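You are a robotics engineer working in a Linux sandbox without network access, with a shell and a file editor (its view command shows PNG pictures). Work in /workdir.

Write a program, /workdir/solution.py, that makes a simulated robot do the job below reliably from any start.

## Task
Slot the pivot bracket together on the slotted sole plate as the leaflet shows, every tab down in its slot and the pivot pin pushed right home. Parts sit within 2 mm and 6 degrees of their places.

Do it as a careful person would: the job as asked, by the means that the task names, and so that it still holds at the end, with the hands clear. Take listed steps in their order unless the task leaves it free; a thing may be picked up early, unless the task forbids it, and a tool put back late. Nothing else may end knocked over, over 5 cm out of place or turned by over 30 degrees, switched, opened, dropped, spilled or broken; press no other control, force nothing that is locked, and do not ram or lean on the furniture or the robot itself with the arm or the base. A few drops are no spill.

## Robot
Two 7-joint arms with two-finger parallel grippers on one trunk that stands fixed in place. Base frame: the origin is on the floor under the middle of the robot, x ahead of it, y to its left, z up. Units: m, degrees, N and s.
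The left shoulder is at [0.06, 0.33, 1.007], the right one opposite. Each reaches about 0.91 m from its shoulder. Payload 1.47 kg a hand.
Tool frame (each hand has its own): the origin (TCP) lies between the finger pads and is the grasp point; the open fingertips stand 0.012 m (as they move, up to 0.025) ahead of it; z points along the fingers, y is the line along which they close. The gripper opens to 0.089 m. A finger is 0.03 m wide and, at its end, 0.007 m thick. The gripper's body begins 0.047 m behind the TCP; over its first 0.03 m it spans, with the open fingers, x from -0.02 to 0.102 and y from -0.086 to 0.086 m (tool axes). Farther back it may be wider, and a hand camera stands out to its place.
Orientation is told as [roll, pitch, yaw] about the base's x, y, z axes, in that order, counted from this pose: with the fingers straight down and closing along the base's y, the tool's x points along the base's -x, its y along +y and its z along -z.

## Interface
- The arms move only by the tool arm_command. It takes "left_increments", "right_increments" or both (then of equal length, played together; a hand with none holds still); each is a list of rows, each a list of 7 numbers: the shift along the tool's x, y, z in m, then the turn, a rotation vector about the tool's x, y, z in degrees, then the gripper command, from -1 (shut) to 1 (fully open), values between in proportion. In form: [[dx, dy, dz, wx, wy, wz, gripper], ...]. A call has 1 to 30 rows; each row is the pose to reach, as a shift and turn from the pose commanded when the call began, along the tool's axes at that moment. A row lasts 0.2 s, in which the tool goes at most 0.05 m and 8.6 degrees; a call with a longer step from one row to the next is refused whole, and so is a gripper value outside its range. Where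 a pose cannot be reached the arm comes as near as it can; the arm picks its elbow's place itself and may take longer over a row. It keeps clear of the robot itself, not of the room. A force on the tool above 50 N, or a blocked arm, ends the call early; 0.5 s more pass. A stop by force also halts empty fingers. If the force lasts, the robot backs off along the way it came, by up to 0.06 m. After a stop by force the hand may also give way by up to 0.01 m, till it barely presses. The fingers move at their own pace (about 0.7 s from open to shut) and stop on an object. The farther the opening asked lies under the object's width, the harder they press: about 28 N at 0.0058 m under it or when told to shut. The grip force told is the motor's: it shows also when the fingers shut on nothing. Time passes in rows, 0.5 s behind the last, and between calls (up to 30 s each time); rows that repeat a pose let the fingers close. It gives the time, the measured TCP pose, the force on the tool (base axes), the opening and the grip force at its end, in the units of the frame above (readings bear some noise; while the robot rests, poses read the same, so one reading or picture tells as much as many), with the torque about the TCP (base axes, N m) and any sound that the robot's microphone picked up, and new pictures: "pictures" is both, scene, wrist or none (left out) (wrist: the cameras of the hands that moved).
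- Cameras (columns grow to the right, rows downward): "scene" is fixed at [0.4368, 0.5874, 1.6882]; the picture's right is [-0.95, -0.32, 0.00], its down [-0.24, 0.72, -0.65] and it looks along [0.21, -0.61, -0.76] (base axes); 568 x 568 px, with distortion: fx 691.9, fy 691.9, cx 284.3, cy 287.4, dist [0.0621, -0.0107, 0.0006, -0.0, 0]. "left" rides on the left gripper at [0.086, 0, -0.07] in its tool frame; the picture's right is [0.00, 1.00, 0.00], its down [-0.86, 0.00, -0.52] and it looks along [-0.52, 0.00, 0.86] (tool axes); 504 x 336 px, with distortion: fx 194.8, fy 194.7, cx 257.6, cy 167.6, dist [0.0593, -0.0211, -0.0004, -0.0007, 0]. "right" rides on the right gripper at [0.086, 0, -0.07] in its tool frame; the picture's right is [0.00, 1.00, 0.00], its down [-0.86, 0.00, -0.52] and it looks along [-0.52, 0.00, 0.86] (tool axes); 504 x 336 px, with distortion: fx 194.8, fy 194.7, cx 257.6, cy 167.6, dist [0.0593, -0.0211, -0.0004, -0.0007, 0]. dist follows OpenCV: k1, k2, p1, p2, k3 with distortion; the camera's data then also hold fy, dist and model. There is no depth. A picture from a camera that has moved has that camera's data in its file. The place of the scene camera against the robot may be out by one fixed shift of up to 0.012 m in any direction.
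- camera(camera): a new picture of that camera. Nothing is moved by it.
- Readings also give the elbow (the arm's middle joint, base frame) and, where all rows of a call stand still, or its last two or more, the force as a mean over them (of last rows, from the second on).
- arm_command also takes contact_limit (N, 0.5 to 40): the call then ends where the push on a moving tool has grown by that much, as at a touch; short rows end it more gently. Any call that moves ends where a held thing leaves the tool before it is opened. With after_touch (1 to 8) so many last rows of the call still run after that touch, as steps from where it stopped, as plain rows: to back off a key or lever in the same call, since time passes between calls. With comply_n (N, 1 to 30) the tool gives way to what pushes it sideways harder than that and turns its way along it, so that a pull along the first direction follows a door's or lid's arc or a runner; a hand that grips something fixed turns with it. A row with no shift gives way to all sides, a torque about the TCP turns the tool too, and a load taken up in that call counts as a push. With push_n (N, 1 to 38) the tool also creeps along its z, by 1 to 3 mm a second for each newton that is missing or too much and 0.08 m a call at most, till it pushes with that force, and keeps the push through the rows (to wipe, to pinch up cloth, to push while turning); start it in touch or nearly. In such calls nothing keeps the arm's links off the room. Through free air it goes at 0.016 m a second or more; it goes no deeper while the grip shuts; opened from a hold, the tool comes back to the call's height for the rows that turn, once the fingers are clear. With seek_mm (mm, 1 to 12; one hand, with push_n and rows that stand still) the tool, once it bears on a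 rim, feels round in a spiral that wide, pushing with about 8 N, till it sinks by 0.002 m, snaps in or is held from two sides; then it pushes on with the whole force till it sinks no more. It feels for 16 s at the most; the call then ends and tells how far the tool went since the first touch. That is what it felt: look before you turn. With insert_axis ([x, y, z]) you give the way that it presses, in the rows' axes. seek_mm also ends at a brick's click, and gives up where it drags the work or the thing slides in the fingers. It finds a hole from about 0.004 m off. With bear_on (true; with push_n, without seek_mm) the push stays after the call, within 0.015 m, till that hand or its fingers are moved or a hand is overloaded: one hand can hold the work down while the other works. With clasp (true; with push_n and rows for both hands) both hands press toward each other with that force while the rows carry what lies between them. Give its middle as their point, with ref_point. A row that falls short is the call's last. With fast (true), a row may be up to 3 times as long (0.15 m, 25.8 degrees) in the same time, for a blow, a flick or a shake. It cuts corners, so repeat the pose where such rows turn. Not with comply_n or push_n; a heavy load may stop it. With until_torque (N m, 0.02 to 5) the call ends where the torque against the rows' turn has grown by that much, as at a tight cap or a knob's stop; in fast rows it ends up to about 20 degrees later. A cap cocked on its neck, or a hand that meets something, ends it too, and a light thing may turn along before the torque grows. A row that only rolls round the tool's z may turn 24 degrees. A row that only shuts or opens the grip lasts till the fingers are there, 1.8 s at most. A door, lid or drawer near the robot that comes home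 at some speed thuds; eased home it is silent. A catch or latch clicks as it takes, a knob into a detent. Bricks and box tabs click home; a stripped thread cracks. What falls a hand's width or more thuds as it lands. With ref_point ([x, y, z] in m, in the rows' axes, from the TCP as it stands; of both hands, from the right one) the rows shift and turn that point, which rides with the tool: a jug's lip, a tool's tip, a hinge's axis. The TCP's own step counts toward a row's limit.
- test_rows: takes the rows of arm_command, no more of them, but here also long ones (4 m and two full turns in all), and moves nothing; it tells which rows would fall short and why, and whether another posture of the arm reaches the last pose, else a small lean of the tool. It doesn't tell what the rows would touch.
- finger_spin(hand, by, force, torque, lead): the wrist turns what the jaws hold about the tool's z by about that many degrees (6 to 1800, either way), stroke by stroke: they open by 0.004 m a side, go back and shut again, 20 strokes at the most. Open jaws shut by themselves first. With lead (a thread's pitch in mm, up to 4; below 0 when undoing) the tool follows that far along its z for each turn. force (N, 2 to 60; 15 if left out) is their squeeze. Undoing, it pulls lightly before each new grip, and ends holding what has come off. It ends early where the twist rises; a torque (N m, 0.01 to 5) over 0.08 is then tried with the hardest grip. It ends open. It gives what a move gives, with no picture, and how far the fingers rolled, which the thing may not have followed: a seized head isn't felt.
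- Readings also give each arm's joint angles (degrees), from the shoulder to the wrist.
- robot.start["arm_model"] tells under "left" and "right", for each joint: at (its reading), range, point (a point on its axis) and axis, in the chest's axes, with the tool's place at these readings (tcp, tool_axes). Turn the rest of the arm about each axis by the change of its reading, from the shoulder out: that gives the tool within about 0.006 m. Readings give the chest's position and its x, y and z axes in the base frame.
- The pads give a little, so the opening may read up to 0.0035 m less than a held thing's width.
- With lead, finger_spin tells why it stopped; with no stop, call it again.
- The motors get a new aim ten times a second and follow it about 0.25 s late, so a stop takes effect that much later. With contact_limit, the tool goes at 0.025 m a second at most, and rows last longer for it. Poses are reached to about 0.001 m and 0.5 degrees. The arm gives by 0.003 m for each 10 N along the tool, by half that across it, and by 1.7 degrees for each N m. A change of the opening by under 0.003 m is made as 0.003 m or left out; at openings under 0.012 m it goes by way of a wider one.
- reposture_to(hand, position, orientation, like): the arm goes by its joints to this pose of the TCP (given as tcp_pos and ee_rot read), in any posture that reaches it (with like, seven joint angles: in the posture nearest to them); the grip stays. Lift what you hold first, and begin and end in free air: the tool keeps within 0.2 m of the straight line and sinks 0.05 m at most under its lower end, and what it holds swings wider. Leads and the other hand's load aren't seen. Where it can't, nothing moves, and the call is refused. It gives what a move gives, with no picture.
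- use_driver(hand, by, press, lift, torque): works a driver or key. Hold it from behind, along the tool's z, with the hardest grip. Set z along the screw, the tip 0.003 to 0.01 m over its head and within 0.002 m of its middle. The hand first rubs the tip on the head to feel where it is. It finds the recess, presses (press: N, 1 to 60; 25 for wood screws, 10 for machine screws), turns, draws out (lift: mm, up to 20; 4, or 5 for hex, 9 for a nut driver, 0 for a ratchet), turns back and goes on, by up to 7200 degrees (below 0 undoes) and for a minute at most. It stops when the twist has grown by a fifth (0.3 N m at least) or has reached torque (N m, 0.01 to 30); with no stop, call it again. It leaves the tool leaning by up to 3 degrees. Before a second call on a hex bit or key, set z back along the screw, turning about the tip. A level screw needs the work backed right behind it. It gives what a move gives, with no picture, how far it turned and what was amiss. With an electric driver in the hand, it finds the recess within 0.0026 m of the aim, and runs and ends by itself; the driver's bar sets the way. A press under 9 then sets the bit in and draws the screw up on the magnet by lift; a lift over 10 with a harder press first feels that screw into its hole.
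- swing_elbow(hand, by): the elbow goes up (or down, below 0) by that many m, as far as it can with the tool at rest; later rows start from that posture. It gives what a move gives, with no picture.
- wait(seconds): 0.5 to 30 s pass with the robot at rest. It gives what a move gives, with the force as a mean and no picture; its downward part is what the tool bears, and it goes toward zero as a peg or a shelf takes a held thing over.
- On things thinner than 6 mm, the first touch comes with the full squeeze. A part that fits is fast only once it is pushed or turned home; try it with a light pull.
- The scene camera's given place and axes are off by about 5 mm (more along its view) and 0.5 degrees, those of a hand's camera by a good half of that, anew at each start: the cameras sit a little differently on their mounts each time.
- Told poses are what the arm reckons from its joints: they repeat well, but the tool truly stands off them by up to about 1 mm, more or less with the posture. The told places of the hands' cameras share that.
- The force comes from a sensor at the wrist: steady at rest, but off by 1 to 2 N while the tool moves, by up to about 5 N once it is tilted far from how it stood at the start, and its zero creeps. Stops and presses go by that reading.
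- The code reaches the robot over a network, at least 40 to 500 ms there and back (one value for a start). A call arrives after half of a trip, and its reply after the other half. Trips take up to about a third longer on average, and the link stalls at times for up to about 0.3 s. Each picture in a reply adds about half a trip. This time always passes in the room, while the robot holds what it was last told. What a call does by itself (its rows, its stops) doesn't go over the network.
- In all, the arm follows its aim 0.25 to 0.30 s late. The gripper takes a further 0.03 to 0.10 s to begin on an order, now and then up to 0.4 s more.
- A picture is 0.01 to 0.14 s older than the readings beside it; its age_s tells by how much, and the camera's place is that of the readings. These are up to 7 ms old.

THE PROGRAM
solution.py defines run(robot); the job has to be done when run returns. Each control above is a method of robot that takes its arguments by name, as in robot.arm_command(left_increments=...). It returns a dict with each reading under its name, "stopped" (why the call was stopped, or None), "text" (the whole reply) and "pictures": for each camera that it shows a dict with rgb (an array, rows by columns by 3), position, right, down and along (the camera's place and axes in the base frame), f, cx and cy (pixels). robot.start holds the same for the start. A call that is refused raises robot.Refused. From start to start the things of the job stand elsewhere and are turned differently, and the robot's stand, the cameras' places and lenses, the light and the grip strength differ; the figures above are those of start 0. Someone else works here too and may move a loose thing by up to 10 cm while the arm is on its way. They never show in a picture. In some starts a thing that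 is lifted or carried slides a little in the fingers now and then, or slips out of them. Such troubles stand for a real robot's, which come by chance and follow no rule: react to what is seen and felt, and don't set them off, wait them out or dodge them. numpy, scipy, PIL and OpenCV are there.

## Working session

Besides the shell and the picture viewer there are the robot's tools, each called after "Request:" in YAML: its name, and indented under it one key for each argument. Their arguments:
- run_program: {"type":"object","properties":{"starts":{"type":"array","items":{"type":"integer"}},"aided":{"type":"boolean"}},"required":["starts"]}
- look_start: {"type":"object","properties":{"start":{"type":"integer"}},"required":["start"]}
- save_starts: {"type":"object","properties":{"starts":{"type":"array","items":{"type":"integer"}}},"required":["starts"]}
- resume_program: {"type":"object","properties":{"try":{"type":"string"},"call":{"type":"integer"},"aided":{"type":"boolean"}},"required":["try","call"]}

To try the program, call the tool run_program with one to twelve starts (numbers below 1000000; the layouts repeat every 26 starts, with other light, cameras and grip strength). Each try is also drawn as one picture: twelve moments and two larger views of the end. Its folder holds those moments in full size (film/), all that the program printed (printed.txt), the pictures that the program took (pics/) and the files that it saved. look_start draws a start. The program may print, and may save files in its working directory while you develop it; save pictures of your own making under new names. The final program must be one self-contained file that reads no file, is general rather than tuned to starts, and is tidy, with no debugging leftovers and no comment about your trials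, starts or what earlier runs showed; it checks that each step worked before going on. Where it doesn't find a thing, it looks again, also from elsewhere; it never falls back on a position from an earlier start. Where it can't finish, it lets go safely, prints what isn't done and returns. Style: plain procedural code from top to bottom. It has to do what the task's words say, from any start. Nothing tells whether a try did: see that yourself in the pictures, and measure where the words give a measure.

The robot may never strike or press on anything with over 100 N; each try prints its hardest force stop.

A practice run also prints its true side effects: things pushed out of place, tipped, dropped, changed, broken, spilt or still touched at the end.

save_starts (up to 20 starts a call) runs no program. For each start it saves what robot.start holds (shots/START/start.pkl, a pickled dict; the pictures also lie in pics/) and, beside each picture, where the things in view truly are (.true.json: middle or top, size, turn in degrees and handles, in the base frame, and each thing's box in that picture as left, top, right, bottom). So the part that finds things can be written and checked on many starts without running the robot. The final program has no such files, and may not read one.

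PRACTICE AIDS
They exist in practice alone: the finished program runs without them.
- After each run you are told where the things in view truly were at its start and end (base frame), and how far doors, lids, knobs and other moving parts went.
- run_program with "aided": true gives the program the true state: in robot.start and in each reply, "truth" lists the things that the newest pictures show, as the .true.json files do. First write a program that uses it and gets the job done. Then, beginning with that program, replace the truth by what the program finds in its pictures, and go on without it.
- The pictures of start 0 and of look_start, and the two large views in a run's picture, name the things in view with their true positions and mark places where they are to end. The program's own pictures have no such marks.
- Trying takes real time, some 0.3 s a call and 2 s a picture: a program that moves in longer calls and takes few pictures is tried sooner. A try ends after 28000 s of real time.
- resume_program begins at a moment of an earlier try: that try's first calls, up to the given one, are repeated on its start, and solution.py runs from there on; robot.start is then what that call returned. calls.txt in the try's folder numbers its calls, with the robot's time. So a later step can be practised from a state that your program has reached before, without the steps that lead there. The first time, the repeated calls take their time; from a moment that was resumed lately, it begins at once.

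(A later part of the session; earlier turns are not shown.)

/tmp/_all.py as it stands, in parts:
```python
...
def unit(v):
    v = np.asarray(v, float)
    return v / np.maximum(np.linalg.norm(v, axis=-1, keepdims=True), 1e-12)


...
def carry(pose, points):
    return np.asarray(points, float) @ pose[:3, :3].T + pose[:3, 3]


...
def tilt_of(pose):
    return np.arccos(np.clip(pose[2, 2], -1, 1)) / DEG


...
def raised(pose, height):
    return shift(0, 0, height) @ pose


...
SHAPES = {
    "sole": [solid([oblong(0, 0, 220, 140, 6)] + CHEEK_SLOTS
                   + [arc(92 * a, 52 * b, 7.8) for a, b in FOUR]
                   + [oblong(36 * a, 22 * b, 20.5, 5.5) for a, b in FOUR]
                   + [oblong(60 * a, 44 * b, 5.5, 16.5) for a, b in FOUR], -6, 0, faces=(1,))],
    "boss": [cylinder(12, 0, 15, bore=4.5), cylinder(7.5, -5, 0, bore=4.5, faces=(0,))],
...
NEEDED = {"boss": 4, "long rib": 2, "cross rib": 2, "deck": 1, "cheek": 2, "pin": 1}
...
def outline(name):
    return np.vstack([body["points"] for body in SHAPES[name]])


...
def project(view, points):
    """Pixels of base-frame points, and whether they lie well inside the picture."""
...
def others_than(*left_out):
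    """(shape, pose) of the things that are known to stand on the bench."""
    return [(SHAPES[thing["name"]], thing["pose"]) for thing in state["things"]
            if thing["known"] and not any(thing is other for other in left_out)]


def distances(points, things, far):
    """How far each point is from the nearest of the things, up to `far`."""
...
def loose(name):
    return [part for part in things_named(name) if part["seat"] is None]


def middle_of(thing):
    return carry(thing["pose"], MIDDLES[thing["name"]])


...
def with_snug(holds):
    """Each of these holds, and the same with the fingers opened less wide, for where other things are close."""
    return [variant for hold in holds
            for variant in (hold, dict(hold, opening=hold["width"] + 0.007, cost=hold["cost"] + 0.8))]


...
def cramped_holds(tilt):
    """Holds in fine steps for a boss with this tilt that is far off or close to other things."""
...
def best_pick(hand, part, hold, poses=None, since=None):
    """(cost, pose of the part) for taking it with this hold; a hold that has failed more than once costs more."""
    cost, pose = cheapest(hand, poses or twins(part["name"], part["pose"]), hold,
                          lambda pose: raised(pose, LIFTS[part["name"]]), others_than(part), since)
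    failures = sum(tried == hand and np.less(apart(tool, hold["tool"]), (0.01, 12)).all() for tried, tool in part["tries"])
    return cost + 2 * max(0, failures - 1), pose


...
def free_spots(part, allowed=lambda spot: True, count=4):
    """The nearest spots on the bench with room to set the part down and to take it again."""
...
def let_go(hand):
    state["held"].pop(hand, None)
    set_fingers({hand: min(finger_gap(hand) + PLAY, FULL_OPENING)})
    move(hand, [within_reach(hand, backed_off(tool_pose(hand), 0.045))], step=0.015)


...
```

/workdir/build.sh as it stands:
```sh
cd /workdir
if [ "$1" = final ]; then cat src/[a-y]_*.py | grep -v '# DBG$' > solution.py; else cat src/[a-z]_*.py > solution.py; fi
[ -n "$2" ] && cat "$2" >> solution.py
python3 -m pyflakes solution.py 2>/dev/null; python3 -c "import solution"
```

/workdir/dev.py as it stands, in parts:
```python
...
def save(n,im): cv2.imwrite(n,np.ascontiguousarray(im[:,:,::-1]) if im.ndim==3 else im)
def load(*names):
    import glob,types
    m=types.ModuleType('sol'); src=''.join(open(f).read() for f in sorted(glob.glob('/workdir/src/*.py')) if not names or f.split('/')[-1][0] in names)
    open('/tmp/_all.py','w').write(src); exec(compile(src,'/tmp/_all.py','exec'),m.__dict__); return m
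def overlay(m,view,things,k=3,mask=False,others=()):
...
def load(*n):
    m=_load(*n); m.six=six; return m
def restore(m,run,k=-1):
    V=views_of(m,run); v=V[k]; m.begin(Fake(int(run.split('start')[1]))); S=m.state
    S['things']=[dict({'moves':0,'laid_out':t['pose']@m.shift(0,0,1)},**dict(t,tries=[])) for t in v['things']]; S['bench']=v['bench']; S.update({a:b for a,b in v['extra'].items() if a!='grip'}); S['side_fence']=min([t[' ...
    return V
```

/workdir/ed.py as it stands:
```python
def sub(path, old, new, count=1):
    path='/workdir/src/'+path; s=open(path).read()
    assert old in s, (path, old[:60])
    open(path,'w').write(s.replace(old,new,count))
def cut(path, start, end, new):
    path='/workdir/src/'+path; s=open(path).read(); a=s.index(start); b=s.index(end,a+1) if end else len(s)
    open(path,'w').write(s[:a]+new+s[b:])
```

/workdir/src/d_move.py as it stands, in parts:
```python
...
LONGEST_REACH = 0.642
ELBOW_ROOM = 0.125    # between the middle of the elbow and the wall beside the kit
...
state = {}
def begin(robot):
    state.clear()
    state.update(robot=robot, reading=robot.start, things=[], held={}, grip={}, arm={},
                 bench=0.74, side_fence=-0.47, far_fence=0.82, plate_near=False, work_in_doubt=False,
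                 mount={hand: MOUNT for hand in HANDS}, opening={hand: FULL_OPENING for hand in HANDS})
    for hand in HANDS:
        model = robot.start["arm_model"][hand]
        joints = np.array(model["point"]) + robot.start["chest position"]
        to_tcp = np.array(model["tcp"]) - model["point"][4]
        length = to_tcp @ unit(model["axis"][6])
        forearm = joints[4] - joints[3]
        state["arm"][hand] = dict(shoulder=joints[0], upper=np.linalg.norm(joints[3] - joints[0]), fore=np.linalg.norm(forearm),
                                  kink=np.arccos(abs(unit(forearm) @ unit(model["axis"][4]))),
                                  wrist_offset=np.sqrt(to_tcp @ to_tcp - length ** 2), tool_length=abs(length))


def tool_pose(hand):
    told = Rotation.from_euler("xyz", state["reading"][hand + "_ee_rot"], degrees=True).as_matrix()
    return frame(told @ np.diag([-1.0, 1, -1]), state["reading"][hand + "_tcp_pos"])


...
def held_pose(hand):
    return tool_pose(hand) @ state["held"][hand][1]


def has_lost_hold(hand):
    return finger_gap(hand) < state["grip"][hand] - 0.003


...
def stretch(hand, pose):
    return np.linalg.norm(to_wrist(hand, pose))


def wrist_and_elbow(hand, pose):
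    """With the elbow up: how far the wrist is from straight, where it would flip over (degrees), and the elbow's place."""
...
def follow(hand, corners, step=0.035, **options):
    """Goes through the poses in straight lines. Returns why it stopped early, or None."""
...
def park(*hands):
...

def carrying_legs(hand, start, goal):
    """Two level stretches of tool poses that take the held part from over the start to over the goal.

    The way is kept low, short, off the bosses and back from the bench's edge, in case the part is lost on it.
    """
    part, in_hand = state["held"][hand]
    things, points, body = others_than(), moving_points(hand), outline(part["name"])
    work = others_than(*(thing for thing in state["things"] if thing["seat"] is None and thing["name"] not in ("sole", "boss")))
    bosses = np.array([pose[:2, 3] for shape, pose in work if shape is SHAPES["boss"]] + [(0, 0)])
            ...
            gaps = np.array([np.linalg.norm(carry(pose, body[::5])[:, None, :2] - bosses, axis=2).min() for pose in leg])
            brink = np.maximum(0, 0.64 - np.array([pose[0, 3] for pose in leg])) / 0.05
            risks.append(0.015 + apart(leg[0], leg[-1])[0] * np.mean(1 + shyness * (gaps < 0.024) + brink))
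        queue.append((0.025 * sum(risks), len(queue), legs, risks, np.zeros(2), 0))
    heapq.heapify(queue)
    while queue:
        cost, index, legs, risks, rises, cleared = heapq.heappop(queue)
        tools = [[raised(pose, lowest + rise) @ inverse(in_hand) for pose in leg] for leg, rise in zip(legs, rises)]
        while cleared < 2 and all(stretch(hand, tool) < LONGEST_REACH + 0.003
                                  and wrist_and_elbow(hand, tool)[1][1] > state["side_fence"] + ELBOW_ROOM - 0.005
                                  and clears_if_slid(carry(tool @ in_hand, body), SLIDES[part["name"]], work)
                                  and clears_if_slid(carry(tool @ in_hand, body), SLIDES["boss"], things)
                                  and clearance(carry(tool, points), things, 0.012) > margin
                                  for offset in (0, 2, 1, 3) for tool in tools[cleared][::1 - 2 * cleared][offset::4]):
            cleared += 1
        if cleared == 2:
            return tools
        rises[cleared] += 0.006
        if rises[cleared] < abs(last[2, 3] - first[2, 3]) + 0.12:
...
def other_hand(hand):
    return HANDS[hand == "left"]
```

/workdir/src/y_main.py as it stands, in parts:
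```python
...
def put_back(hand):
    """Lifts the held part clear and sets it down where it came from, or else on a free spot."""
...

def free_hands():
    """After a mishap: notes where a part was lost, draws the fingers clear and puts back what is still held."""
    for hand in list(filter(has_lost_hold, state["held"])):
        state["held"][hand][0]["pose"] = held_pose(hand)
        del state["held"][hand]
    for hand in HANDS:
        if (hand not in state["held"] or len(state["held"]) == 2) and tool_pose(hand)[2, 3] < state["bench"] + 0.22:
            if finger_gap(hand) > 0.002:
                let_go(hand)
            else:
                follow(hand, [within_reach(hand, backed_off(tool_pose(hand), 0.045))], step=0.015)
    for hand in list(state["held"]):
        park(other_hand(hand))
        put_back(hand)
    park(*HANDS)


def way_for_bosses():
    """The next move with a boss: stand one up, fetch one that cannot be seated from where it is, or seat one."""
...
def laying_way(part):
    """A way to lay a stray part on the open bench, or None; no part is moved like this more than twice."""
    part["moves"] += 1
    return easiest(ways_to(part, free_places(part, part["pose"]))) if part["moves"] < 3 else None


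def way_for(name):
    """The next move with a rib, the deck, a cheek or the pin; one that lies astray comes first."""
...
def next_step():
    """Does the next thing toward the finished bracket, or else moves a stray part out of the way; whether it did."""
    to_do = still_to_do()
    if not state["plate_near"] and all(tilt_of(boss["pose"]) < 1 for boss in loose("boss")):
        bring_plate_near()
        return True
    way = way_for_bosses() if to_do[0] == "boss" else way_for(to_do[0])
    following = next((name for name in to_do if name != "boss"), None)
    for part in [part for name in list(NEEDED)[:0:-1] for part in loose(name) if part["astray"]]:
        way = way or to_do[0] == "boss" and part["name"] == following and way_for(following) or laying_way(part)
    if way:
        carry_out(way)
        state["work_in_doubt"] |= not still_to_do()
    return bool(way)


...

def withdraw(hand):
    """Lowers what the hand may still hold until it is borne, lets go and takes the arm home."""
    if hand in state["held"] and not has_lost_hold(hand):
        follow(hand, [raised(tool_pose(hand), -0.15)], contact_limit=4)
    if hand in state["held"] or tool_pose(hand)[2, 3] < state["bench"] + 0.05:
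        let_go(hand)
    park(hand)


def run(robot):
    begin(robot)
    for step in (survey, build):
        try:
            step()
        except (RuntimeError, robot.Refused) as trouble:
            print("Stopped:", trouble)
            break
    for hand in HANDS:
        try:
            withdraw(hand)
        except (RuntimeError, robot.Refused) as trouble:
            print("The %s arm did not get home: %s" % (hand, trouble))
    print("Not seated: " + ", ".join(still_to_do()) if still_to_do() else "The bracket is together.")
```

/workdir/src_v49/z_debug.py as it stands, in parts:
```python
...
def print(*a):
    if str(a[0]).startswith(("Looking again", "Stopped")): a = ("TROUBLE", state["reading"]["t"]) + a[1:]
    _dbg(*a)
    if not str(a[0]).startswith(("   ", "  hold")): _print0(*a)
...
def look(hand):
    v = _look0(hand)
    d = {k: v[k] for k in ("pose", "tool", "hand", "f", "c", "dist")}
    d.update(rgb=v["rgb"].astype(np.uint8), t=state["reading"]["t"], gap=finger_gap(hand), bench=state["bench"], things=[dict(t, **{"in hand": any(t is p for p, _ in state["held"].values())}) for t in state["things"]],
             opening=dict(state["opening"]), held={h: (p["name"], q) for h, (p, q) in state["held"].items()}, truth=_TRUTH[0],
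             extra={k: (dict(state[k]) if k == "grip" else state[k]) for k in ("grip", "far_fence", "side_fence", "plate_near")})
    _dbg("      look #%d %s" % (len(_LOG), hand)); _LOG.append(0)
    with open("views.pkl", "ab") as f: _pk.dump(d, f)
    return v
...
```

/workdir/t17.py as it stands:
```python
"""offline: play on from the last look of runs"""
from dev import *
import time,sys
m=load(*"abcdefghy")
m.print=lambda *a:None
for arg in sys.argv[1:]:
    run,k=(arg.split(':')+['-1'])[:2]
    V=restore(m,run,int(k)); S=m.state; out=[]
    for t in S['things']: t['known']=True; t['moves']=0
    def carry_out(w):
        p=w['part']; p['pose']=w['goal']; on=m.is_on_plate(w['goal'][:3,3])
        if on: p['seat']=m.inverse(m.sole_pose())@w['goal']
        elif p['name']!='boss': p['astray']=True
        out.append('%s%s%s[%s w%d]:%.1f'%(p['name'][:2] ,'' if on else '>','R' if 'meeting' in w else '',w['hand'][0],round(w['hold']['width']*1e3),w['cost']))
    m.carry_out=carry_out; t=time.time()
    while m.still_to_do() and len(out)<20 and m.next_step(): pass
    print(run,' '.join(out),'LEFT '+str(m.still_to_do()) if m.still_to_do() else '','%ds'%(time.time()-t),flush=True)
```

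Request:
run_program:
  starts: [218,219,220,221,222,223,224,225]
  aided: true

```text
start 218: the program ran to its end; ended at 1470 s after 918 calls; force stops 0; side effects: none; picture: runs/051_start218/film.png
truly, at the start (base frame, m): slotted sole plate middle [0.714, -0.141, 0.743], turned -71.0 degrees; long rib middle [0.71, 0.095, 0.771], turned -90.0 degrees; sloped cross rib middle [0.61, 0.095, 0.769], turned -90.0 degrees; round-topped cheek plate middle [0.765, -0.347, 0.799], turned -90.0 degrees; long rib middle [0.76, 0.095, 0.771], turned -90.0 degrees; sloped cross rib middle [0.66, 0.095, 0.769], turned -90.0 degrees; round-topped cheek plate middle [0.765, -0.433, 0.799], turned -90.0 degrees; narrow deck plate middle [0.67, -0.39, 0.765], turned -90.0 degrees; threaded weld boss middle [0.877, 0.073, 0.75], turned 32.0 degrees; threaded weld boss middle [0.555, -0.21, 0.75], turned 69.0 degrees; threaded weld boss middle [0.557, 0.155, 0.75], turned -48.0 degrees; threaded weld boss middle [0.572, -0.272, 0.75], turned -100.0 degrees; pivot pin middle [0.584, -0.39, 0.764], turned 0.0 degrees; blue stop pin middle [0.587, 0.304, 0.768], turned -90.0 degrees; blue stop pin middle [0.643, 0.304, 0.768], turned -90.0 degrees
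truly, at the end (base frame, m): slotted sole plate middle [0.678, -0.143, 0.743], turned -51.0 degrees; long rib middle [0.66, -0.157, 0.766], turned -51.0 degrees; sloped cross rib middle [0.715, -0.19, 0.763], turned -141.0 degrees; round-topped cheek plate middle [0.691, -0.159, 0.795], turned 39.0 degrees; long rib middle [0.696, -0.129, 0.766], turned -51.0 degrees; sloped cross rib middle [0.64, -0.096, 0.764], turned -141.0 degrees; round-topped cheek plate middle [0.666, -0.128, 0.795], turned 39.0 degrees; narrow deck plate middle [0.678, -0.144, 0.789], turned -51.0 degrees; threaded weld boss middle [0.661, -0.039, 0.751], turned -18.0 degrees; threaded weld boss middle [0.776, -0.183, 0.751], turned 21.0 degrees; threaded weld boss middle [0.58, -0.104, 0.751], turned -103.0 degrees; threaded weld boss middle [0.694, -0.247, 0.751], turned -93.0 degrees; pivot pin middle [0.678, -0.143, 0.821], turned -142.0 degrees; blue stop pin middle [0.643, 0.304, 0.768], turned -90.0 degrees; short frame tube middle [0.76, 0.363, 0.752], turned 0.0 degrees; short frame tube middle [0.76, 0.301, 0.752], turned 0.0 degrees
TROUBLE 192.2 the boss is not where it was
  boss seen [(0.72, 476), (0.48, 496), (0.5, 530), (0.59, 696)] [0.551 0.082 0.744] 2 0.72 475
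TROUBLE 527.7 forced drop of cross rib
  part seen cross rib [ 0.65 -0.07] 6 7100 [0.65, 0.65, 0.65, 0.65, 0.65, 0.64, 0.64, 0.64] (1343, array([ 0.716, -0.055,  0.747]), 94)
  part seen long rib [ 0.66 -0.16] 6 4910 [0.66, 0.66, 0.66, 0.65, 0.65, 0.65, 0.65, 0.65] (1698, array([ 0.658, -0.159,  0.765]), 12)
  part seen long rib [ 0.7  -0.13] 6 5280 [0.71, 0.71, 0.71, 0.71, 0.71, 0.71, 0.71, 0.68] (1688, array([ 0.693, -0.131,  0.765]), 12)
  part seen cross rib [ 0.79 -0.04] 6 7257 [0.74, 0.74, 0.74, 0.74, 0.74, 0.74, 0.74, 0.74] (1370, array([ 0.789, -0.043,  0.743]), 88)
  part seen cross rib [ 0.79 -0.04] 6 7575 [0.76, 0.76, 0.76, 0.76, 0.76, 0.76, 0.76, 0.76] (1345, array([ 0.788, -0.043,  0.743]), 90)
TROUBLE 1162.0 forced drop of cheek
  part seen cheek [ 0.75 -0.26] 6 3877 [0.82, 0.82, 0.82, 0.82, 0.81, 0.81, 0.81, 0.81] (1107, array([ 0.751, -0.258,  0.796]), 0)
The bracket is together.

start 219: the program ran to its end; ended at 1944 s after 1113 calls; force stops 0; side effects: none; picture: runs/051_start219/film.png
truly, at the start (base frame, m): slotted sole plate middle [0.728, -0.058, 0.743], turned -73.0 degrees; long rib middle [0.71, 0.195, 0.771], turned -90.0 degrees; sloped cross rib middle [0.61, 0.195, 0.769], turned -90.0 degrees; round-topped cheek plate middle [0.765, -0.247, 0.799], turned -90.0 degrees; long rib middle [0.76, 0.195, 0.771], turned -90.0 degrees; sloped cross rib middle [0.66, 0.195, 0.769], turned -90.0 degrees; round-topped cheek plate middle [0.765, -0.333, 0.799], turned -90.0 degrees; narrow deck plate middle [0.67, -0.29, 0.765], turned -90.0 degrees; threaded weld boss middle [0.725, 0.305, 0.75], turned -107.0 degrees; threaded weld boss middle [0.554, -0.093, 0.75], turned -62.0 degrees; threaded weld boss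 middle [0.564, -0.205, 0.75], turned 36.0 degrees; threaded weld boss middle [0.596, -0.411, 0.75], turned 116.0 degrees; pivot pin middle [0.584, -0.29, 0.764], turned 0.0 degrees; blue stop pin middle [0.587, 0.404, 0.768], turned -90.0 degrees; blue stop pin middle [0.643, 0.404, 0.768], turned -90.0 degrees
truly, at the end (base frame, m): slotted sole plate middle [0.652, -0.028, 0.743], turned -94.0 degrees; long rib middle [0.629, -0.027, 0.766], turned -94.0 degrees; sloped cross rib middle [0.648, -0.088, 0.763], turned -4.0 degrees; round-topped cheek plate middle [0.765, -0.247, 0.799], turned -90.0 degrees; long rib middle [0.674, -0.03, 0.766], turned -94.0 degrees; sloped cross rib middle [0.656, 0.031, 0.763], turned -4.0 degrees; round-topped cheek plate middle [0.653, -0.009, 0.795], turned -4.0 degrees; narrow deck plate middle [0.652, -0.029, 0.789], turned -94.0 degrees; threaded weld boss middle [0.709, 0.06, 0.751], turned 102.0 degrees; threaded weld boss middle [0.698, -0.124, 0.751], turned 102.0 degrees; threaded weld boss middle [0.759, -0.202, 0.752], turned 131.0 degrees; pivot pin middle [0.584, -0.29, 0.764], turned 0.0 degrees; short frame tube middle [0.76, 0.401, 0.752], turned 0.0 degrees
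TROUBLE 352.8 forced drop of long rib
  part seen long rib [0.65 0.02] 6 4209 [0.81, 0.81, 0.81, 0.81, 0.81, 0.81, 0.81, 0.81] (1722, array([0.647, 0.017, 0.77 ]), 0)
TROUBLE 728.9 forced drop of cheek
  part seen cheek [ 0.65 -0.16] 6 4321 [0.84, 0.84, 0.84, 0.84, 0.84, 0.84, 0.84, 0.84] (1040, array([ 0.615, -0.141,  0.748]), 85)
  boss seen [(0.46, 503), (0.44, 498), (0.48, 610), (0.38, 694)] [0.853 0.065 0.751] 82 0.47 597
  boss seen [(0.47, 439), (0.5, 435), (0.71, 500), (0.42, 613)] [ 0.756 -0.205  0.753] 89 0.73 475
  boss seen [(0.5, 487), (0.75, 489), (0.54, 536), (0.49, 700)] [0.708 0.108 0.748] 40 0.77 490
  boss seen [(0.41, 483), (0.49, 503), (0.74, 553), (0.37, 686), (0.4, 488), (0.44, 500), (0.51, 556), (0.39, 697)] [ 0.659 -0.15   0.752] 92 0.75 576
TROUBLE 1147.1 the fingers missed the boss
  boss seen [(0.45, 496), (0.53, 492), (0.73, 546), (0.44, 708)] [0.86  0.062 0.752] 90 0.74 536
  boss seen [(0.42, 470), (0.47, 511), (0.71, 534), (0.43, 696)] [0.557 0.049 0.752] 89 0.73 541
  boss seen [(0.13, 440), (0.2, 389), (0.17, 447), (0.19, 572)] [ 0.749 -0.19   0.754] 177 0.19 552
  boss seen [(0.47, 475), (0.78, 505), (0.55, 545), (0.46, 692)] [0.556 0.111 0.748] 43 0.78 506
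  boss seen [(0.52, 475), (0.47, 503), (0.73, 566), (0.46, 693)] [ 0.572 -0.193  0.752] 90 0.75 566
  boss seen [(0.45, 429), (0.5, 385), (0.72, 478), (0.44, 600)] [ 0.756 -0.205  0.753] 90 0.74 473
Not seated: boss, cheek, pin

start 220: the program ran to its end; ended at 658 s after 371 calls; force stops 0; side effects: ram boss on the floor; picture: runs/051_start220/film.png
truly, at the start (base frame, m): slotted sole plate middle [0.706, -0.028, 0.743], turned -107.0 degrees; long rib middle [0.71, 0.195, 0.771], turned -90.0 degrees; sloped cross rib middle [0.61, 0.195, 0.769], turned -90.0 degrees; round-topped cheek plate middle [0.765, -0.247, 0.799], turned -90.0 degrees; long rib middle [0.76, 0.195, 0.771], turned -90.0 degrees; sloped cross rib middle [0.66, 0.195, 0.769], turned -90.0 degrees; round-topped cheek plate middle [0.765, -0.333, 0.799], turned -90.0 degrees; narrow deck plate middle [0.67, -0.29, 0.765], turned -90.0 degrees; threaded weld boss middle [0.851, 0.026, 0.75], turned -90.0 degrees; threaded weld boss middle [0.567, 0.225, 0.75], turned 13.0 degrees; threaded weld boss middle [0.546, 0.044, 0.75], turned 4.0 degrees; threaded weld boss middle [0.616, -0.183, 0.75], turned 82.0 degrees; pivot pin middle [0.584, -0.29, 0.764], turned 0.0 degrees; orange star knob middle [0.57, 0.585, 0.754], turned 0.0 degrees; blue stop pin middle [0.587, 0.516, 0.768], turned -90.0 degrees; red spacer block middle [0.575, 0.684, 0.75], turned -90.0 degrees
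truly, at the end (base frame, m): slotted sole plate middle [0.629, -0.027, 0.743], turned -107.0 degrees; long rib middle [0.649, 0.022, 0.748], turned -74.0 degrees; sloped cross rib middle [0.61, 0.195, 0.769], turned -90.0 degrees; round-topped cheek plate middle [0.765, -0.247, 0.799], turned -90.0 degrees; long rib middle [0.76, 0.195, 0.771], turned -90.0 degrees; sloped cross rib middle [0.66, 0.195, 0.769], turned -90.0 degrees; round-topped cheek plate middle [0.765, -0.333, 0.799], turned -90.0 degrees; narrow deck plate middle [0.67, -0.29, 0.765], turned -90.0 degrees; threaded weld boss middle [0.66, 0.104, 0.752], turned 166.0 degrees; threaded weld boss middle [0.288, -0.427, 0.012], turned -9.0 degrees; threaded weld boss middle [0.625, -0.058, 0.756], turned -122.0 degrees; threaded weld boss middle [0.652, -0.131, 0.751], turned 74.0 degrees; pivot pin middle [0.584, -0.29, 0.764], turned 0.0 degrees; blue stop pin middle [0.587, 0.404, 0.768], turned -90.0 degrees; blue stop pin middle [0.587, 0.46, 0.768], turned -90.0 degrees; blue stop pin middle [0.643, 0.404, 0.768], turned -90.0 degrees
TROUBLE 301.9 forced drop of long rib
  part seen long rib [0.65 0.02] 6 4476 [0.78, 0.78, 0.78, 0.78, 0.78, 0.78, 0.78, 0.78] (1449, array([0.648, 0.021, 0.749]), 89)
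  boss seen [(0.65, 382), (0.52, 460), (0.54, 506), (0.57, 601), (0.62, 448), (0.49, 506), (0.54, 540), (0.68, 629)] [ 0.625 -0.058  0.761] 179 0.68 627
  boss seen [(0.44, 464), (0.48, 503), (0.66, 539), (0.41, 683)] [0.659 0.098 0.753] 90 0.68 546
Not seated: boss, boss, boss, long rib, long rib, cross rib, cross rib, deck, cheek, cheek, pin

start 221: the program ran to its end; ended at 1097 s after 751 calls; force stops 0; side effects: none; picture: runs/051_start221/film.png
truly, at the start (base frame, m): slotted sole plate middle [0.7, -0.047, 0.743], turned -86.0 degrees; long rib middle [0.71, 0.195, 0.771], turned -90.0 degrees; sloped cross rib middle [0.61, 0.195, 0.769], turned -90.0 degrees; round-topped cheek plate middle [0.765, -0.247, 0.799], turned -90.0 degrees; long rib middle [0.76, 0.195, 0.771], turned -90.0 degrees; sloped cross rib middle [0.66, 0.195, 0.769], turned -90.0 degrees; round-topped cheek plate middle [0.765, -0.333, 0.799], turned -90.0 degrees; narrow deck plate middle [0.67, -0.29, 0.765], turned -90.0 degrees; threaded weld boss middle [0.588, -0.024, 0.75], turned 139.0 degrees; threaded weld boss middle [0.804, 0.117, 0.75], turned 143.0 degrees; threaded weld boss middle [0.572, -0.163, 0.75], turned -124.0 degrees; threaded weld boss middle [0.562, 0.082, 0.75], turned 78.0 degrees; pivot pin middle [0.584, -0.29, 0.764], turned 0.0 degrees; blue stop pin middle [0.587, 0.516, 0.768], turned -90.0 degrees; orange star knob middle [0.57, 0.585, 0.754], turned 0.0 degrees; blue stop pin middle [0.587, 0.46, 0.768], turned -90.0 degrees
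truly, at the end (base frame, m): slotted sole plate middle [0.643, -0.02, 0.743], turned -107.0 degrees; long rib middle [0.622, -0.014, 0.766], turned -107.0 degrees; sloped cross rib middle [0.626, -0.078, 0.763], turned -17.0 degrees; round-topped cheek plate middle [0.649, 0.0, 0.795], turned 163.0 degrees; long rib middle [0.665, -0.027, 0.766], turned -107.0 degrees; sloped cross rib middle [0.66, 0.037, 0.763], turned -17.0 degrees; round-topped cheek plate middle [0.638, -0.039, 0.795], turned -17.0 degrees; narrow deck plate middle [0.643, -0.02, 0.789], turned -107.0 degrees; threaded weld boss middle [0.62, 0.082, 0.751], turned 103.0 degrees; threaded weld boss middle [0.72, 0.053, 0.751], turned 160.0 degrees; threaded weld boss middle [0.667, -0.124, 0.751], turned -122.0 degrees; threaded weld boss middle [0.567, -0.094, 0.751], turned 62.0 degrees; pivot pin middle [0.644, -0.02, 0.821], turned -17.0 degrees; blue stop pin middle [0.587, 0.404, 0.768], turned -90.0 degrees; blue stop pin middle [0.643, 0.404, 0.768], turned -90.0 degrees; short frame tube middle [0.76, 0.401, 0.752], turned 0.0 degrees
TROUBLE 327.6 forced drop of long rib
  part seen long rib [0.65 0.06] 6 4740 [0.79, 0.79, 0.79, 0.79, 0.79, 0.79, 0.79, 0.79] (1778, array([0.653, 0.058, 0.773]), 4)
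TROUBLE 556.0 a part slipped out of the fingers
  part seen cross rib [0.61 0.2 ] 6 3821 [0.81, 0.81, 0.81, 0.81, 0.81, 0.81, 0.8, 0.8] (887, array([0.61 , 0.191, 0.769]), 1)
TROUBLE 860.5 forced drop of pin
  part seen pin [ 0.62 -0.22] 6 3867 [0.67, 0.66, 0.66, 0.66, 0.66, 0.66, 0.66, 0.66] (776, array([ 0.613, -0.213,  0.751]), 38)
  part seen pin [ 0.71 -0.18] 6 4830 [0.7, 0.7, 0.7, 0.7, 0.7, 0.7, 0.69, 0.69] (788, array([ 0.711, -0.179,  0.75 ]), 39)
The bracket is together.

start 222: the program ran to its end; ended at 932 s after 489 calls; force stops 0; side effects: ram boss on the floor; ram boss on the floor; picture: runs/051_start222/film.png
truly, at the start (base frame, m): slotted sole plate middle [0.741, -0.087, 0.743], turned -150.0 degrees; long rib middle [0.71, 0.145, 0.771], turned -90.0 degrees; sloped cross rib middle [0.61, 0.145, 0.769], turned -90.0 degrees; round-topped cheek plate middle [0.765, -0.297, 0.799], turned -90.0 degrees; long rib middle [0.76, 0.145, 0.771], turned -90.0 degrees; sloped cross rib middle [0.66, 0.145, 0.769], turned -90.0 degrees; round-topped cheek plate middle [0.765, -0.383, 0.799], turned -90.0 degrees; narrow deck plate middle [0.67, -0.34, 0.765], turned -90.0 degrees; threaded weld boss middle [0.547, 0.135, 0.75], turned 37.0 degrees; threaded weld boss middle [0.548, -0.043, 0.75], turned 159.0 degrees; threaded weld boss middle [0.586, -0.235, 0.75], turned -95.0 degrees; threaded weld boss middle [0.578, -0.192, 0.75], turned 85.0 degrees; pivot pin middle [0.584, -0.34, 0.764], turned 0.0 degrees; blue stop pin middle [0.587, 0.354, 0.768], turned -90.0 degrees; blue stop pin middle [0.643, 0.354, 0.768], turned -90.0 degrees; blue stop pin middle [0.587, 0.41, 0.768], turned -90.0 degrees
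truly, at the end (base frame, m): slotted sole plate middle [0.659, -0.064, 0.743], turned -165.0 degrees; long rib middle [0.704, -0.147, 0.746], turned -2.0 degrees; sloped cross rib middle [0.61, 0.145, 0.769], turned -90.0 degrees; round-topped cheek plate middle [0.765, -0.297, 0.799], turned -90.0 degrees; long rib middle [0.758, 0.152, 0.771], turned -90.0 degrees; sloped cross rib middle [0.66, 0.149, 0.769], turned -90.0 degrees; round-topped cheek plate middle [0.765, -0.383, 0.799], turned -90.0 degrees; narrow deck plate middle [0.67, -0.34, 0.765], turned -90.0 degrees; threaded weld boss middle [0.531, -0.201, 0.75], turned -26.0 degrees; threaded weld boss middle [0.655, 0.066, 0.752], turned 71.0 degrees; pivot pin middle [0.584, -0.34, 0.764], turned 0.0 degrees; short frame tube middle [0.76, 0.351, 0.752], turned 0.0 degrees
TROUBLE 240.2 a part slipped out of the fingers
  boss seen [(0.82, 486), (0.54, 500), (0.56, 541), (0.67, 696)] [0.548 0.133 0.744] 1 0.83 486
TROUBLE 457.8 forced drop of long rib
  part seen long rib [0.72 0.04] 6 5377 [0.75, 0.75, 0.75, 0.75, 0.75, 0.75, 0.75, 0.75] (1716, array([0.738, 0.05 , 0.755]), 82)
TROUBLE 574.5 a part slipped out of the fingers
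  part seen long rib [ 0.71 -0.18] 6 3277 [0.74, 0.74, 0.74, 0.74, 0.74, 0.74, 0.74, 0.74] (1662, array([ 0.704, -0.149,  0.746]), 85)
  boss seen [(0.75, 477), (0.5, 493), (0.54, 570), (0.6, 696)] [ 0.53  -0.202  0.745] 3 0.77 479
  boss seen [(0.49, 428), (0.52, 439), (0.71, 520), (0.45, 621)] [0.65  0.068 0.752] 92 0.73 562
Not seated: boss, boss, boss, boss, long rib, long rib, cross rib, cross rib, deck, cheek, cheek, pin

start 223: the program ran to its end; ended at 1495 s after 759 calls; force stops 0; side effects: none; picture: runs/051_start223/film.png
truly, at the start (base frame, m): slotted sole plate middle [0.686, -0.065, 0.743], turned -106.0 degrees; long rib middle [0.71, 0.195, 0.771], turned -90.0 degrees; sloped cross rib middle [0.61, 0.195, 0.769], turned -90.0 degrees; round-topped cheek plate middle [0.765, -0.247, 0.799], turned -90.0 degrees; long rib middle [0.76, 0.195, 0.771], turned -90.0 degrees; sloped cross rib middle [0.66, 0.195, 0.769], turned -90.0 degrees; round-topped cheek plate middle [0.765, -0.333, 0.799], turned -90.0 degrees; narrow deck plate middle [0.67, -0.29, 0.765], turned -90.0 degrees; threaded weld boss middle [0.826, -0.152, 0.75], turned 133.0 degrees; threaded weld boss middle [0.547, 0.027, 0.75], turned 161.0 degrees; threaded weld boss middle [0.528, -0.216, 0.75], turned -32.0 degrees; threaded weld boss middle [0.644, -0.412, 0.75], turned -44.0 degrees; pivot pin middle [0.584, -0.29, 0.764], turned 0.0 degrees; orange star knob middle [0.57, 0.585, 0.754], turned 0.0 degrees; blue stop pin middle [0.587, 0.516, 0.768], turned -90.0 degrees; blue stop pin middle [0.587, 0.46, 0.768], turned -90.0 degrees
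truly, at the end (base frame, m): slotted sole plate middle [0.629, -0.04, 0.743], turned -106.0 degrees; long rib middle [0.607, -0.034, 0.766], turned -106.0 degrees; sloped cross rib middle [0.61, 0.195, 0.769], turned -90.0 degrees; round-topped cheek plate middle [0.765, -0.247, 0.799], turned -90.0 degrees; long rib middle [0.65, -0.046, 0.766], turned -106.0 degrees; sloped cross rib middle [0.695, 0.09, 0.745], turned -35.0 degrees; round-topped cheek plate middle [0.765, -0.333, 0.799], turned -90.0 degrees; narrow deck plate middle [0.67, -0.29, 0.765], turned -90.0 degrees; threaded weld boss middle [0.705, 0.034, 0.751], turned -105.0 degrees; threaded weld boss middle [0.664, 0.077, 0.753], turned 43.0 degrees; threaded weld boss middle [0.553, -0.114, 0.751], turned 43.0 degrees; threaded weld boss middle [0.653, -0.143, 0.751], turned -99.0 degrees; pivot pin middle [0.584, -0.29, 0.764], turned 0.0 degrees; blue stop pin middle [0.643, 0.404, 0.768], turned -90.0 degrees; short frame tube middle [0.76, 0.401, 0.752], turned 0.0 degrees
TROUBLE 197.7 the boss is not where it was
  boss seen [(0.78, 478), (0.46, 487), (0.51, 602), (0.58, 694)] [ 0.528 -0.217  0.745] 2 0.79 475
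TROUBLE 322.7 the fingers missed the boss
  boss seen [(0.79, 491), (0.51, 507), (0.52, 594), (0.58, 705)] [ 0.547 -0.393  0.744] 1 0.79 490
TROUBLE 624.3 forced drop of cross rib
  part seen cross rib [0.67 0.09] 6 4665 [0.73, 0.73, 0.73, 0.72, 0.72, 0.72, 0.72, 0.72] (1432, array([0.696, 0.091, 0.745]), 92)
  boss seen [(0.72, 375), (0.58, 434), (0.59, 483), (0.62, 596)] [0.685 0.115 0.745] 1 0.71 374
  boss seen [(0.44, 488), (0.42, 498), (0.41, 519), (0.44, 694)] [ 0.68  -0.155  0.755] 178 0.46 701
  boss seen [(0.46, 344), (0.43, 432), (0.51, 508), (0.4, 543), (0.41, 429), (0.46, 478), (0.68, 536), (0.37, 648)] [ 0.572 -0.119  0.758] 89 0.7 538
  boss seen [(0.36, 498), (0.44, 504), (0.65, 503), (0.35, 702)] [ 0.701 -0.17   0.751] 90 0.68 521
  boss seen [(0.46, 477), (0.45, 507), (0.63, 562), (0.43, 697)] [ 0.595 -0.184  0.752] 90 0.65 559
  boss seen [(0.46, 477), (0.47, 490), (0.72, 559), (0.43, 703)] [0.558 0.089 0.752] 91 0.73 545
TROUBLE 1392.9 a move was cut short (out of reach)
TROUBLE 1407.3 a move was cut short (out of reach)
TROUBLE 1419.9 a move was cut short (out of reach)
TROUBLE 1432.2 a move was cut short (out of reach)
TROUBLE 1445.3 a move was cut short (out of reach)
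TROUBLE 1458.2 a move was cut short (out of reach)
TROUBLE 1471.0 a move was cut short (out of reach)
TROUBLE 1483.8 a move was cut short (out of reach)
Not seated: boss, cross rib, cross rib, deck, cheek, cheek, pin

start 224: the program ran to its end; ended at 1003 s after 539 calls; force stops 0; side effects: none; picture: runs/051_start224/film.png
truly, at the start (base frame, m): slotted sole plate middle [0.712, -0.048, 0.743], turned -96.0 degrees; long rib middle [0.71, 0.195, 0.771], turned -90.0 degrees; sloped cross rib middle [0.61, 0.195, 0.769], turned -90.0 degrees; round-topped cheek plate middle [0.765, -0.247, 0.799], turned -90.0 degrees; long rib middle [0.76, 0.195, 0.771], turned -90.0 degrees; sloped cross rib middle [0.66, 0.195, 0.769], turned -90.0 degrees; round-topped cheek plate middle [0.765, -0.333, 0.799], turned -90.0 degrees; narrow deck plate middle [0.67, -0.29, 0.765], turned -90.0 degrees; threaded weld boss middle [0.551, 0.01, 0.75], turned -37.0 degrees; threaded weld boss middle [0.596, 0.077, 0.75], turned 7.0 degrees; threaded weld boss middle [0.823, -0.157, 0.75], turned 102.0 degrees; threaded weld boss middle [0.547, -0.079, 0.75], turned -30.0 degrees; pivot pin middle [0.584, -0.29, 0.764], turned 0.0 degrees; orange star knob middle [0.57, 0.585, 0.754], turned 0.0 degrees; blue stop pin middle [0.587, 0.516, 0.768], turned -90.0 degrees; red spacer block middle [0.575, 0.684, 0.75], turned -90.0 degrees
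truly, at the end (base frame, m): slotted sole plate middle [0.656, -0.021, 0.743], turned -96.0 degrees; long rib middle [0.634, -0.018, 0.766], turned -97.0 degrees; sloped cross rib middle [0.61, 0.195, 0.769], turned -90.0 degrees; round-topped cheek plate middle [0.765, -0.247, 0.799], turned -90.0 degrees; long rib middle [0.678, -0.024, 0.766], turned -97.0 degrees; sloped cross rib middle [0.667, 0.105, 0.776], turned -45.0 degrees; round-topped cheek plate middle [0.765, -0.333, 0.799], turned -90.0 degrees; narrow deck plate middle [0.67, -0.29, 0.765], turned -90.0 degrees; threaded weld boss middle [0.696, -0.063, 0.756], turned 13.0 degrees; threaded weld boss middle [0.195, -0.089, 0.058], turned -81.0 degrees; threaded weld boss middle [0.613, -0.17, 0.75], turned 153.0 degrees; threaded weld boss middle [0.594, -0.107, 0.751], turned -21.0 degrees; pivot pin middle [0.584, -0.29, 0.764], turned 0.0 degrees; blue stop pin middle [0.587, 0.404, 0.768], turned -90.0 degrees; blue stop pin middle [0.587, 0.46, 0.768], turned -90.0 degrees; blue stop pin middle [0.643, 0.404, 0.768], turned -90.0 degrees
TROUBLE 242.6 the fingers missed the boss
  boss seen [(0.51, 461), (0.52, 509), (0.75, 580), (0.52, 688)] [0.535 0.161 0.752] 91 0.77 594
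TROUBLE 624.5 forced drop of cross rib
  part seen cross rib [0.66 0.11] 6 5406 [0.81, 0.81, 0.81, 0.81, 0.81, 0.81, 0.81, 0.81] (1119, array([0.667, 0.105, 0.776]), 9)
  boss seen [(0.65, 407), (0.55, 433), (0.57, 469), (0.56, 534), (0.64, 409), (0.59, 460), (0.57, 478), (0.66, 652)] [ 0.695 -0.063  0.763] 178 0.68 663
  boss seen [(0.4, 491), (0.5, 502), (0.5, 555), (0.4, 701)] [ 0.608 -0.165  0.749] 87 0.5 517
Not seated: boss, boss, boss, cross rib, cross rib, deck, cheek, cheek, pin

start 225: the program ran to its end; ended at 1818 s after 1030 calls; force stops 0; side effects: none; picture: runs/051_start225/film.png
truly, at the start (base frame, m): slotted sole plate middle [0.713, -0.06, 0.743], turned -92.0 degrees; long rib middle [0.71, 0.195, 0.771], turned -90.0 degrees; sloped cross rib middle [0.61, 0.195, 0.769], turned -90.0 degrees; round-topped cheek plate middle [0.765, -0.247, 0.799], turned -90.0 degrees; long rib middle [0.76, 0.195, 0.771], turned -90.0 degrees; sloped cross rib middle [0.66, 0.195, 0.769], turned -90.0 degrees; round-topped cheek plate middle [0.765, -0.333, 0.799], turned -90.0 degrees; narrow deck plate middle [0.67, -0.29, 0.765], turned -90.0 degrees; threaded weld boss middle [0.651, 0.3, 0.75], turned 152.0 degrees; threaded weld boss middle [0.861, 0.002, 0.75], turned -86.0 degrees; threaded weld boss middle [0.6, -0.187, 0.75], turned 68.0 degrees; threaded weld boss middle [0.587, -0.133, 0.75], turned -112.0 degrees; pivot pin middle [0.584, -0.29, 0.764], turned 0.0 degrees; blue stop pin middle [0.587, 0.404, 0.768], turned -90.0 degrees
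truly, at the end (base frame, m): slotted sole plate middle [0.637, -0.032, 0.743], turned -92.0 degrees; long rib middle [0.615, -0.031, 0.766], turned -92.0 degrees; sloped cross rib middle [0.635, -0.092, 0.764], turned -2.0 degrees; round-topped cheek plate middle [0.637, -0.051, 0.795], turned 178.0 degrees; long rib middle [0.66, -0.032, 0.766], turned -92.0 degrees; sloped cross rib middle [0.639, 0.028, 0.764], turned 178.0 degrees; round-topped cheek plate middle [0.638, -0.011, 0.795], turned -2.0 degrees; narrow deck plate middle [0.637, -0.031, 0.789], turned -92.0 degrees; threaded weld boss middle [0.588, 0.062, 0.751], turned 105.0 degrees; threaded weld boss middle [0.692, 0.058, 0.751], turned -133.0 degrees; threaded weld boss middle [0.686, -0.126, 0.751], turned 85.0 degrees; threaded weld boss middle [0.582, -0.122, 0.751], turned -97.0 degrees; pivot pin middle [0.637, -0.031, 0.821], turned -2.0 degrees; blue stop pin middle [0.643, 0.404, 0.768], turned -90.0 degrees; short frame tube middle [0.76, 0.401, 0.752], turned 0.0 degrees; short frame tube middle [0.76, 0.463, 0.752], turned 0.0 degrees
TROUBLE 399.6 the boss is not where it was
  boss seen [(0.75, 463), (0.46, 510), (0.49, 563), (0.56, 687)] [ 0.542 -0.119  0.744] 2 0.75 465
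TROUBLE 882.0 forced drop of cross rib
  part seen cross rib [0.68 0.14] 6 6265 [0.76, 0.76, 0.76, 0.76, 0.76, 0.76, 0.76, 0.76] (1314, array([0.683, 0.113, 0.756]), 73)
TROUBLE 1273.5 forced drop of cheek
  part seen cheek [ 0.65 -0.2 ] 6 3621 [0.76, 0.76, 0.76, 0.76, 0.76, 0.76, 0.76, 0.76] (1110, array([ 0.713, -0.202,  0.742]), 89)
  part seen cheek [ 0.71 -0.2 ] 6 3396 [0.73, 0.73, 0.73, 0.73, 0.73, 0.73, 0.73, 0.73] (1065, array([ 0.713, -0.202,  0.742]), 90)
The bracket is together.
```

```bash
cd /workdir && sh build.sh && grep -B9 -m1 "TROUBLE 1392.9" runs/051_start223/log.txt | grep -v "look #" | cut -c1-200; grep -B3 -m1 "TROUBLE 1407.3" runs/051_start223/log.txt | cut -c1-200; grep "== boss" runs/051_start219/log.txt | tail -3 | cut -c1-120
```

```text
      1380.5 r n1 [0.687 0.103 0.811] e[0.4 0.  0.1] a0.3 F[-0.1, 2.3, -0.7] T[-0.12, 0.04, 0.01] w36.4 q7 -93 el-0.23 s0.636 q6 60 pred 52 -0.22  
      1382.7 r n2 [0.687 0.103 0.776] e[-0.  -0.3  0.1] a0.3 F[0.1, 2.5, -0.9] T[-0.14, 0.05, 0.02] w36.4 q7 -95 el-0.23 s0.638 q6 57 pred 51 -0.22 {'contact_limit': 6} 
      1384.0 r n2 [0.686 0.103 0.776] e[-0.2  0.  -0.4] a0.5 F[-0.2, 2.3, -1.3] T[-0.08, 0.05, 0.01] w23.2 q7 -94 el-0.23 s0.637 q6 57 pred 51 -0.22  
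   carry heights [6, 6] goal 3 via [0.626 0.08 ]
      1386.1 r n3 [0.686 0.103 0.797] e[ 0.1 -0.   0.3] a0.0 F[-0.1, 2.3, -2.1] T[-0.06, 0.05, 0.01] w23.2 q7 -93 el-0.23 s0.635 q6 58 pred 52 -0.22  
      1389.8 r n14 [0.626 0.08  0.797] e[ 0.2 -0.  -0.4] a0.6 F[-1.5, 1.9, -0.4] T[-0.16, -0.13, -0.25] w23.2 q7 -76 el-0.17 s0.483 q6 -28 pred -8 -0.18  
      1390.7 r n1 [0.626 0.08  0.797] e[-0.2 -0.3 -0.5] a0.1 F[-1.8, 1.9, -0.8] T[-0.16, -0.16, -0.26] w23.2 q7 -77 el-0.17 s0.483 q6 -29 pred -8 -0.18  
      1392.9 r n9 [0.596 0.07  0.797] e[8.7 2.6 0.7] a19.1 F[-1.7, 1.3, -0.3] T[-0.1, -0.12, -0.09] w23.2 q7 -90 el-0.10 s0.551 q6 -67 pred 43 -0.13  
         >> right hand out of reach, approached as far as the arm can row 7 (row 7: the arm is stretched; short by 0.003 m and 7.0 degrees)
TROUBLE 1392.9 a move was cut short (out of reach)
      1405.6 r n5 [0.605 0.072 0.801] e[ 0.  -0.3  0.9] a0.1 F[-1.4, 1.2, 0.1] T[-0.09, -0.06, -0.09] w23.2 q7 -88 el-0.10 s0.510 q6 -68 pred 23 -0.15  
      1407.3 r n9 [0.742 0.1   0.801] e[-93.5 -18.7  -0.3] a23.8 F[-1.7, 1.1, -0.6] T[-0.09, -0.14, -0.12] w23.2 q7 -103 el-0.11 s0.587 q6 -59 pred 4 -0.18  
         >> right hand out of reach, approached as far as the arm can row 4 (row 4: the arm is stretched; short by 0.017 m and 4.0 degrees)
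TROUBLE 1407.3 a move was cut short (out of reach)
   == boss left [0.55  0.172 0.745] lean 5 w 0.024 cost 0.8 to [0.605 0.067 0.746]
   == boss right [ 0.55  -0.188  0.745] lean 0 w 0.024 cost 1.2 to [ 0.698 -0.123  0.746]
   == boss left [0.55  0.052 0.745] lean 10 w 0.024 cost 1.5 to [0.709 0.06  0.746]
```

```bash
cd /workdir && cat > q.py <<'EOF'
from ed import *
sub('d_move.py','''        while cleared < 2 and all(stretch(hand, tool) < LONGEST_REACH + 0.003
                                  and wrist_and_elbow(hand, tool)[1][1] > state["side_fence"] + ELBOW_ROOM - 0.005
''','''        while cleared < 2 and all(can_pass(hand, tool)
''')
sub('d_move.py','''def carrying_legs(hand, start, goal):''','''def can_pass(hand, tool):
    """Whether the arm gets through this pose without its wrist flipping over or its elbow nearing the wall."""
    if stretch(hand, tool) > LONGEST_REACH + 0.003:
        return False
    bend, elbow = wrist_and_elbow(hand, tool)
    return bend > 4 and elbow[1] > state["side_fence"] + ELBOW_ROOM - 0.005


def carrying_legs(hand, start, goal):''')
sub('d_move.py','plate_near=False, work_in_doubt=False,','plate_near=False, bosses_were_in=False, work_in_doubt=False,')
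cut('y_main.py','''    way = way_for_bosses() if to_do[0] == "boss" else way_for(to_do[0])''','''    if way:
        carry_out(way)''','''    state["bosses_were_in"] |= to_do[0] != "boss"
    way = way_for_bosses() if to_do[0] == "boss" else None
    if not way and state["bosses_were_in"] and to_do[-1] != "boss":    # a boss that was knocked out may be free later
        way = way_for(next(name for name in to_do if name != "boss"))
    for part in [part for name in list(NEEDED)[:0:-1] for part in loose(name) if part["astray"]]:
        way = way or laying_way(part)
''')
sub('y_main.py','''        park(other_hand(hand))
        put_back(hand)
''','''        park(other_hand(hand))
        try:
            put_back(hand)
        except (RuntimeError, state["robot"].Refused):
            withdraw(hand)
''')
s=open('src/y_main.py').read()
a=s.index('def withdraw(hand):'); b=s.index('def run(robot):')
s=s[:a]+s[b:]
s=s.replace('def free_hands():','''def withdraw(hand):
    """Lowers what the hand may still hold until it is borne, lets go and takes the arm home."""
    if hand in state["held"]:
        if not has_lost_hold(hand):
            follow(hand, [raised(tool_pose(hand), -0.15)], contact_limit=4)
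        state["held"][hand][0]["pose"] = held_pose(hand)
    if hand in state["held"] or tool_pose(hand)[2, 3] < state["bench"] + 0.05:
        let_go(hand)
    park(hand)


def free_hands():''')
open('src/y_main.py','w').write(s)
s=open('t17.py').read().replace("    def carry_out","    S['bosses_were_in']=True\n    def carry_out"); open('t17.py','w').write(s)
s=open('src/z_debug.py').read().replace('"side_fence", "plate_near")','"side_fence", "plate_near", "bosses_were_in")'); open('src/z_debug.py','w').write(s)
EOF
python3 q.py; sh build.sh; timeout 500 python3 t17.py 051_start219
```

```text
051_start219 ch[r w5]:3.0 pi[r w24]:1.8 LEFT ['boss'] 13s
```

```bash
cd /workdir && cat > q.py <<'EOF'
from dev import *
m=load(*"abcdefghy")
V=restore(m,'051_start219',-1); S=m.state
for t in S['things']: t['known']=True
b=m.loose('boss')[0]; c=m.middle_of(b); print(np.round(c,3),m.tilt_of(b['pose']),np.round(b['pose'][:3,2],2), 'gap',m.distances(m.carry(b['pose'],m.outline('boss')),m.others_than(b),.03).min())
for drop in (0,1):
    if drop: S['things']=[t for t in S['things'] if not (t['name']=='cheek' and t['seat'] is None)]
    ch=[(round(min(m.best_pick(h,b,hd)[0] for h in m.HANDS),1),hd['width']) for hd in m.with_snug(m.cramped_holds(90))]
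    print(drop,len(ch),sorted(ch)[:4])
print(len(m.free_spots(b,count=30)))
ims=[]
for v in sorted(V[-6:],key=lambda v:m.unit(c-v['pose'][:3,3])[2])[:3]:
    im=overlay(m,v,[(m.SHAPES['boss'],b['pose'])],k=3); u,w=m.project(v,c[None])[0][0]*3
    u=int(np.clip(u,190,1512-190)); w=int(np.clip(w,160,1008-160)); ims.append(im[w-160:w+160,u-190:u+190])
save('v/a.png',np.hstack(ims))
EOF
python3 q.py
```

```text
[ 0.76 -0.2   0.75] 90.0 [0.74 0.67 0.  ] gap 0.000724678825026146
0 232 [(inf, 0.02), (inf, 0.02), (inf, 0.02), (inf, 0.02)]
1 232 [(inf, 0.02), (inf, 0.02), (inf, 0.02), (inf, 0.02)]
27
```

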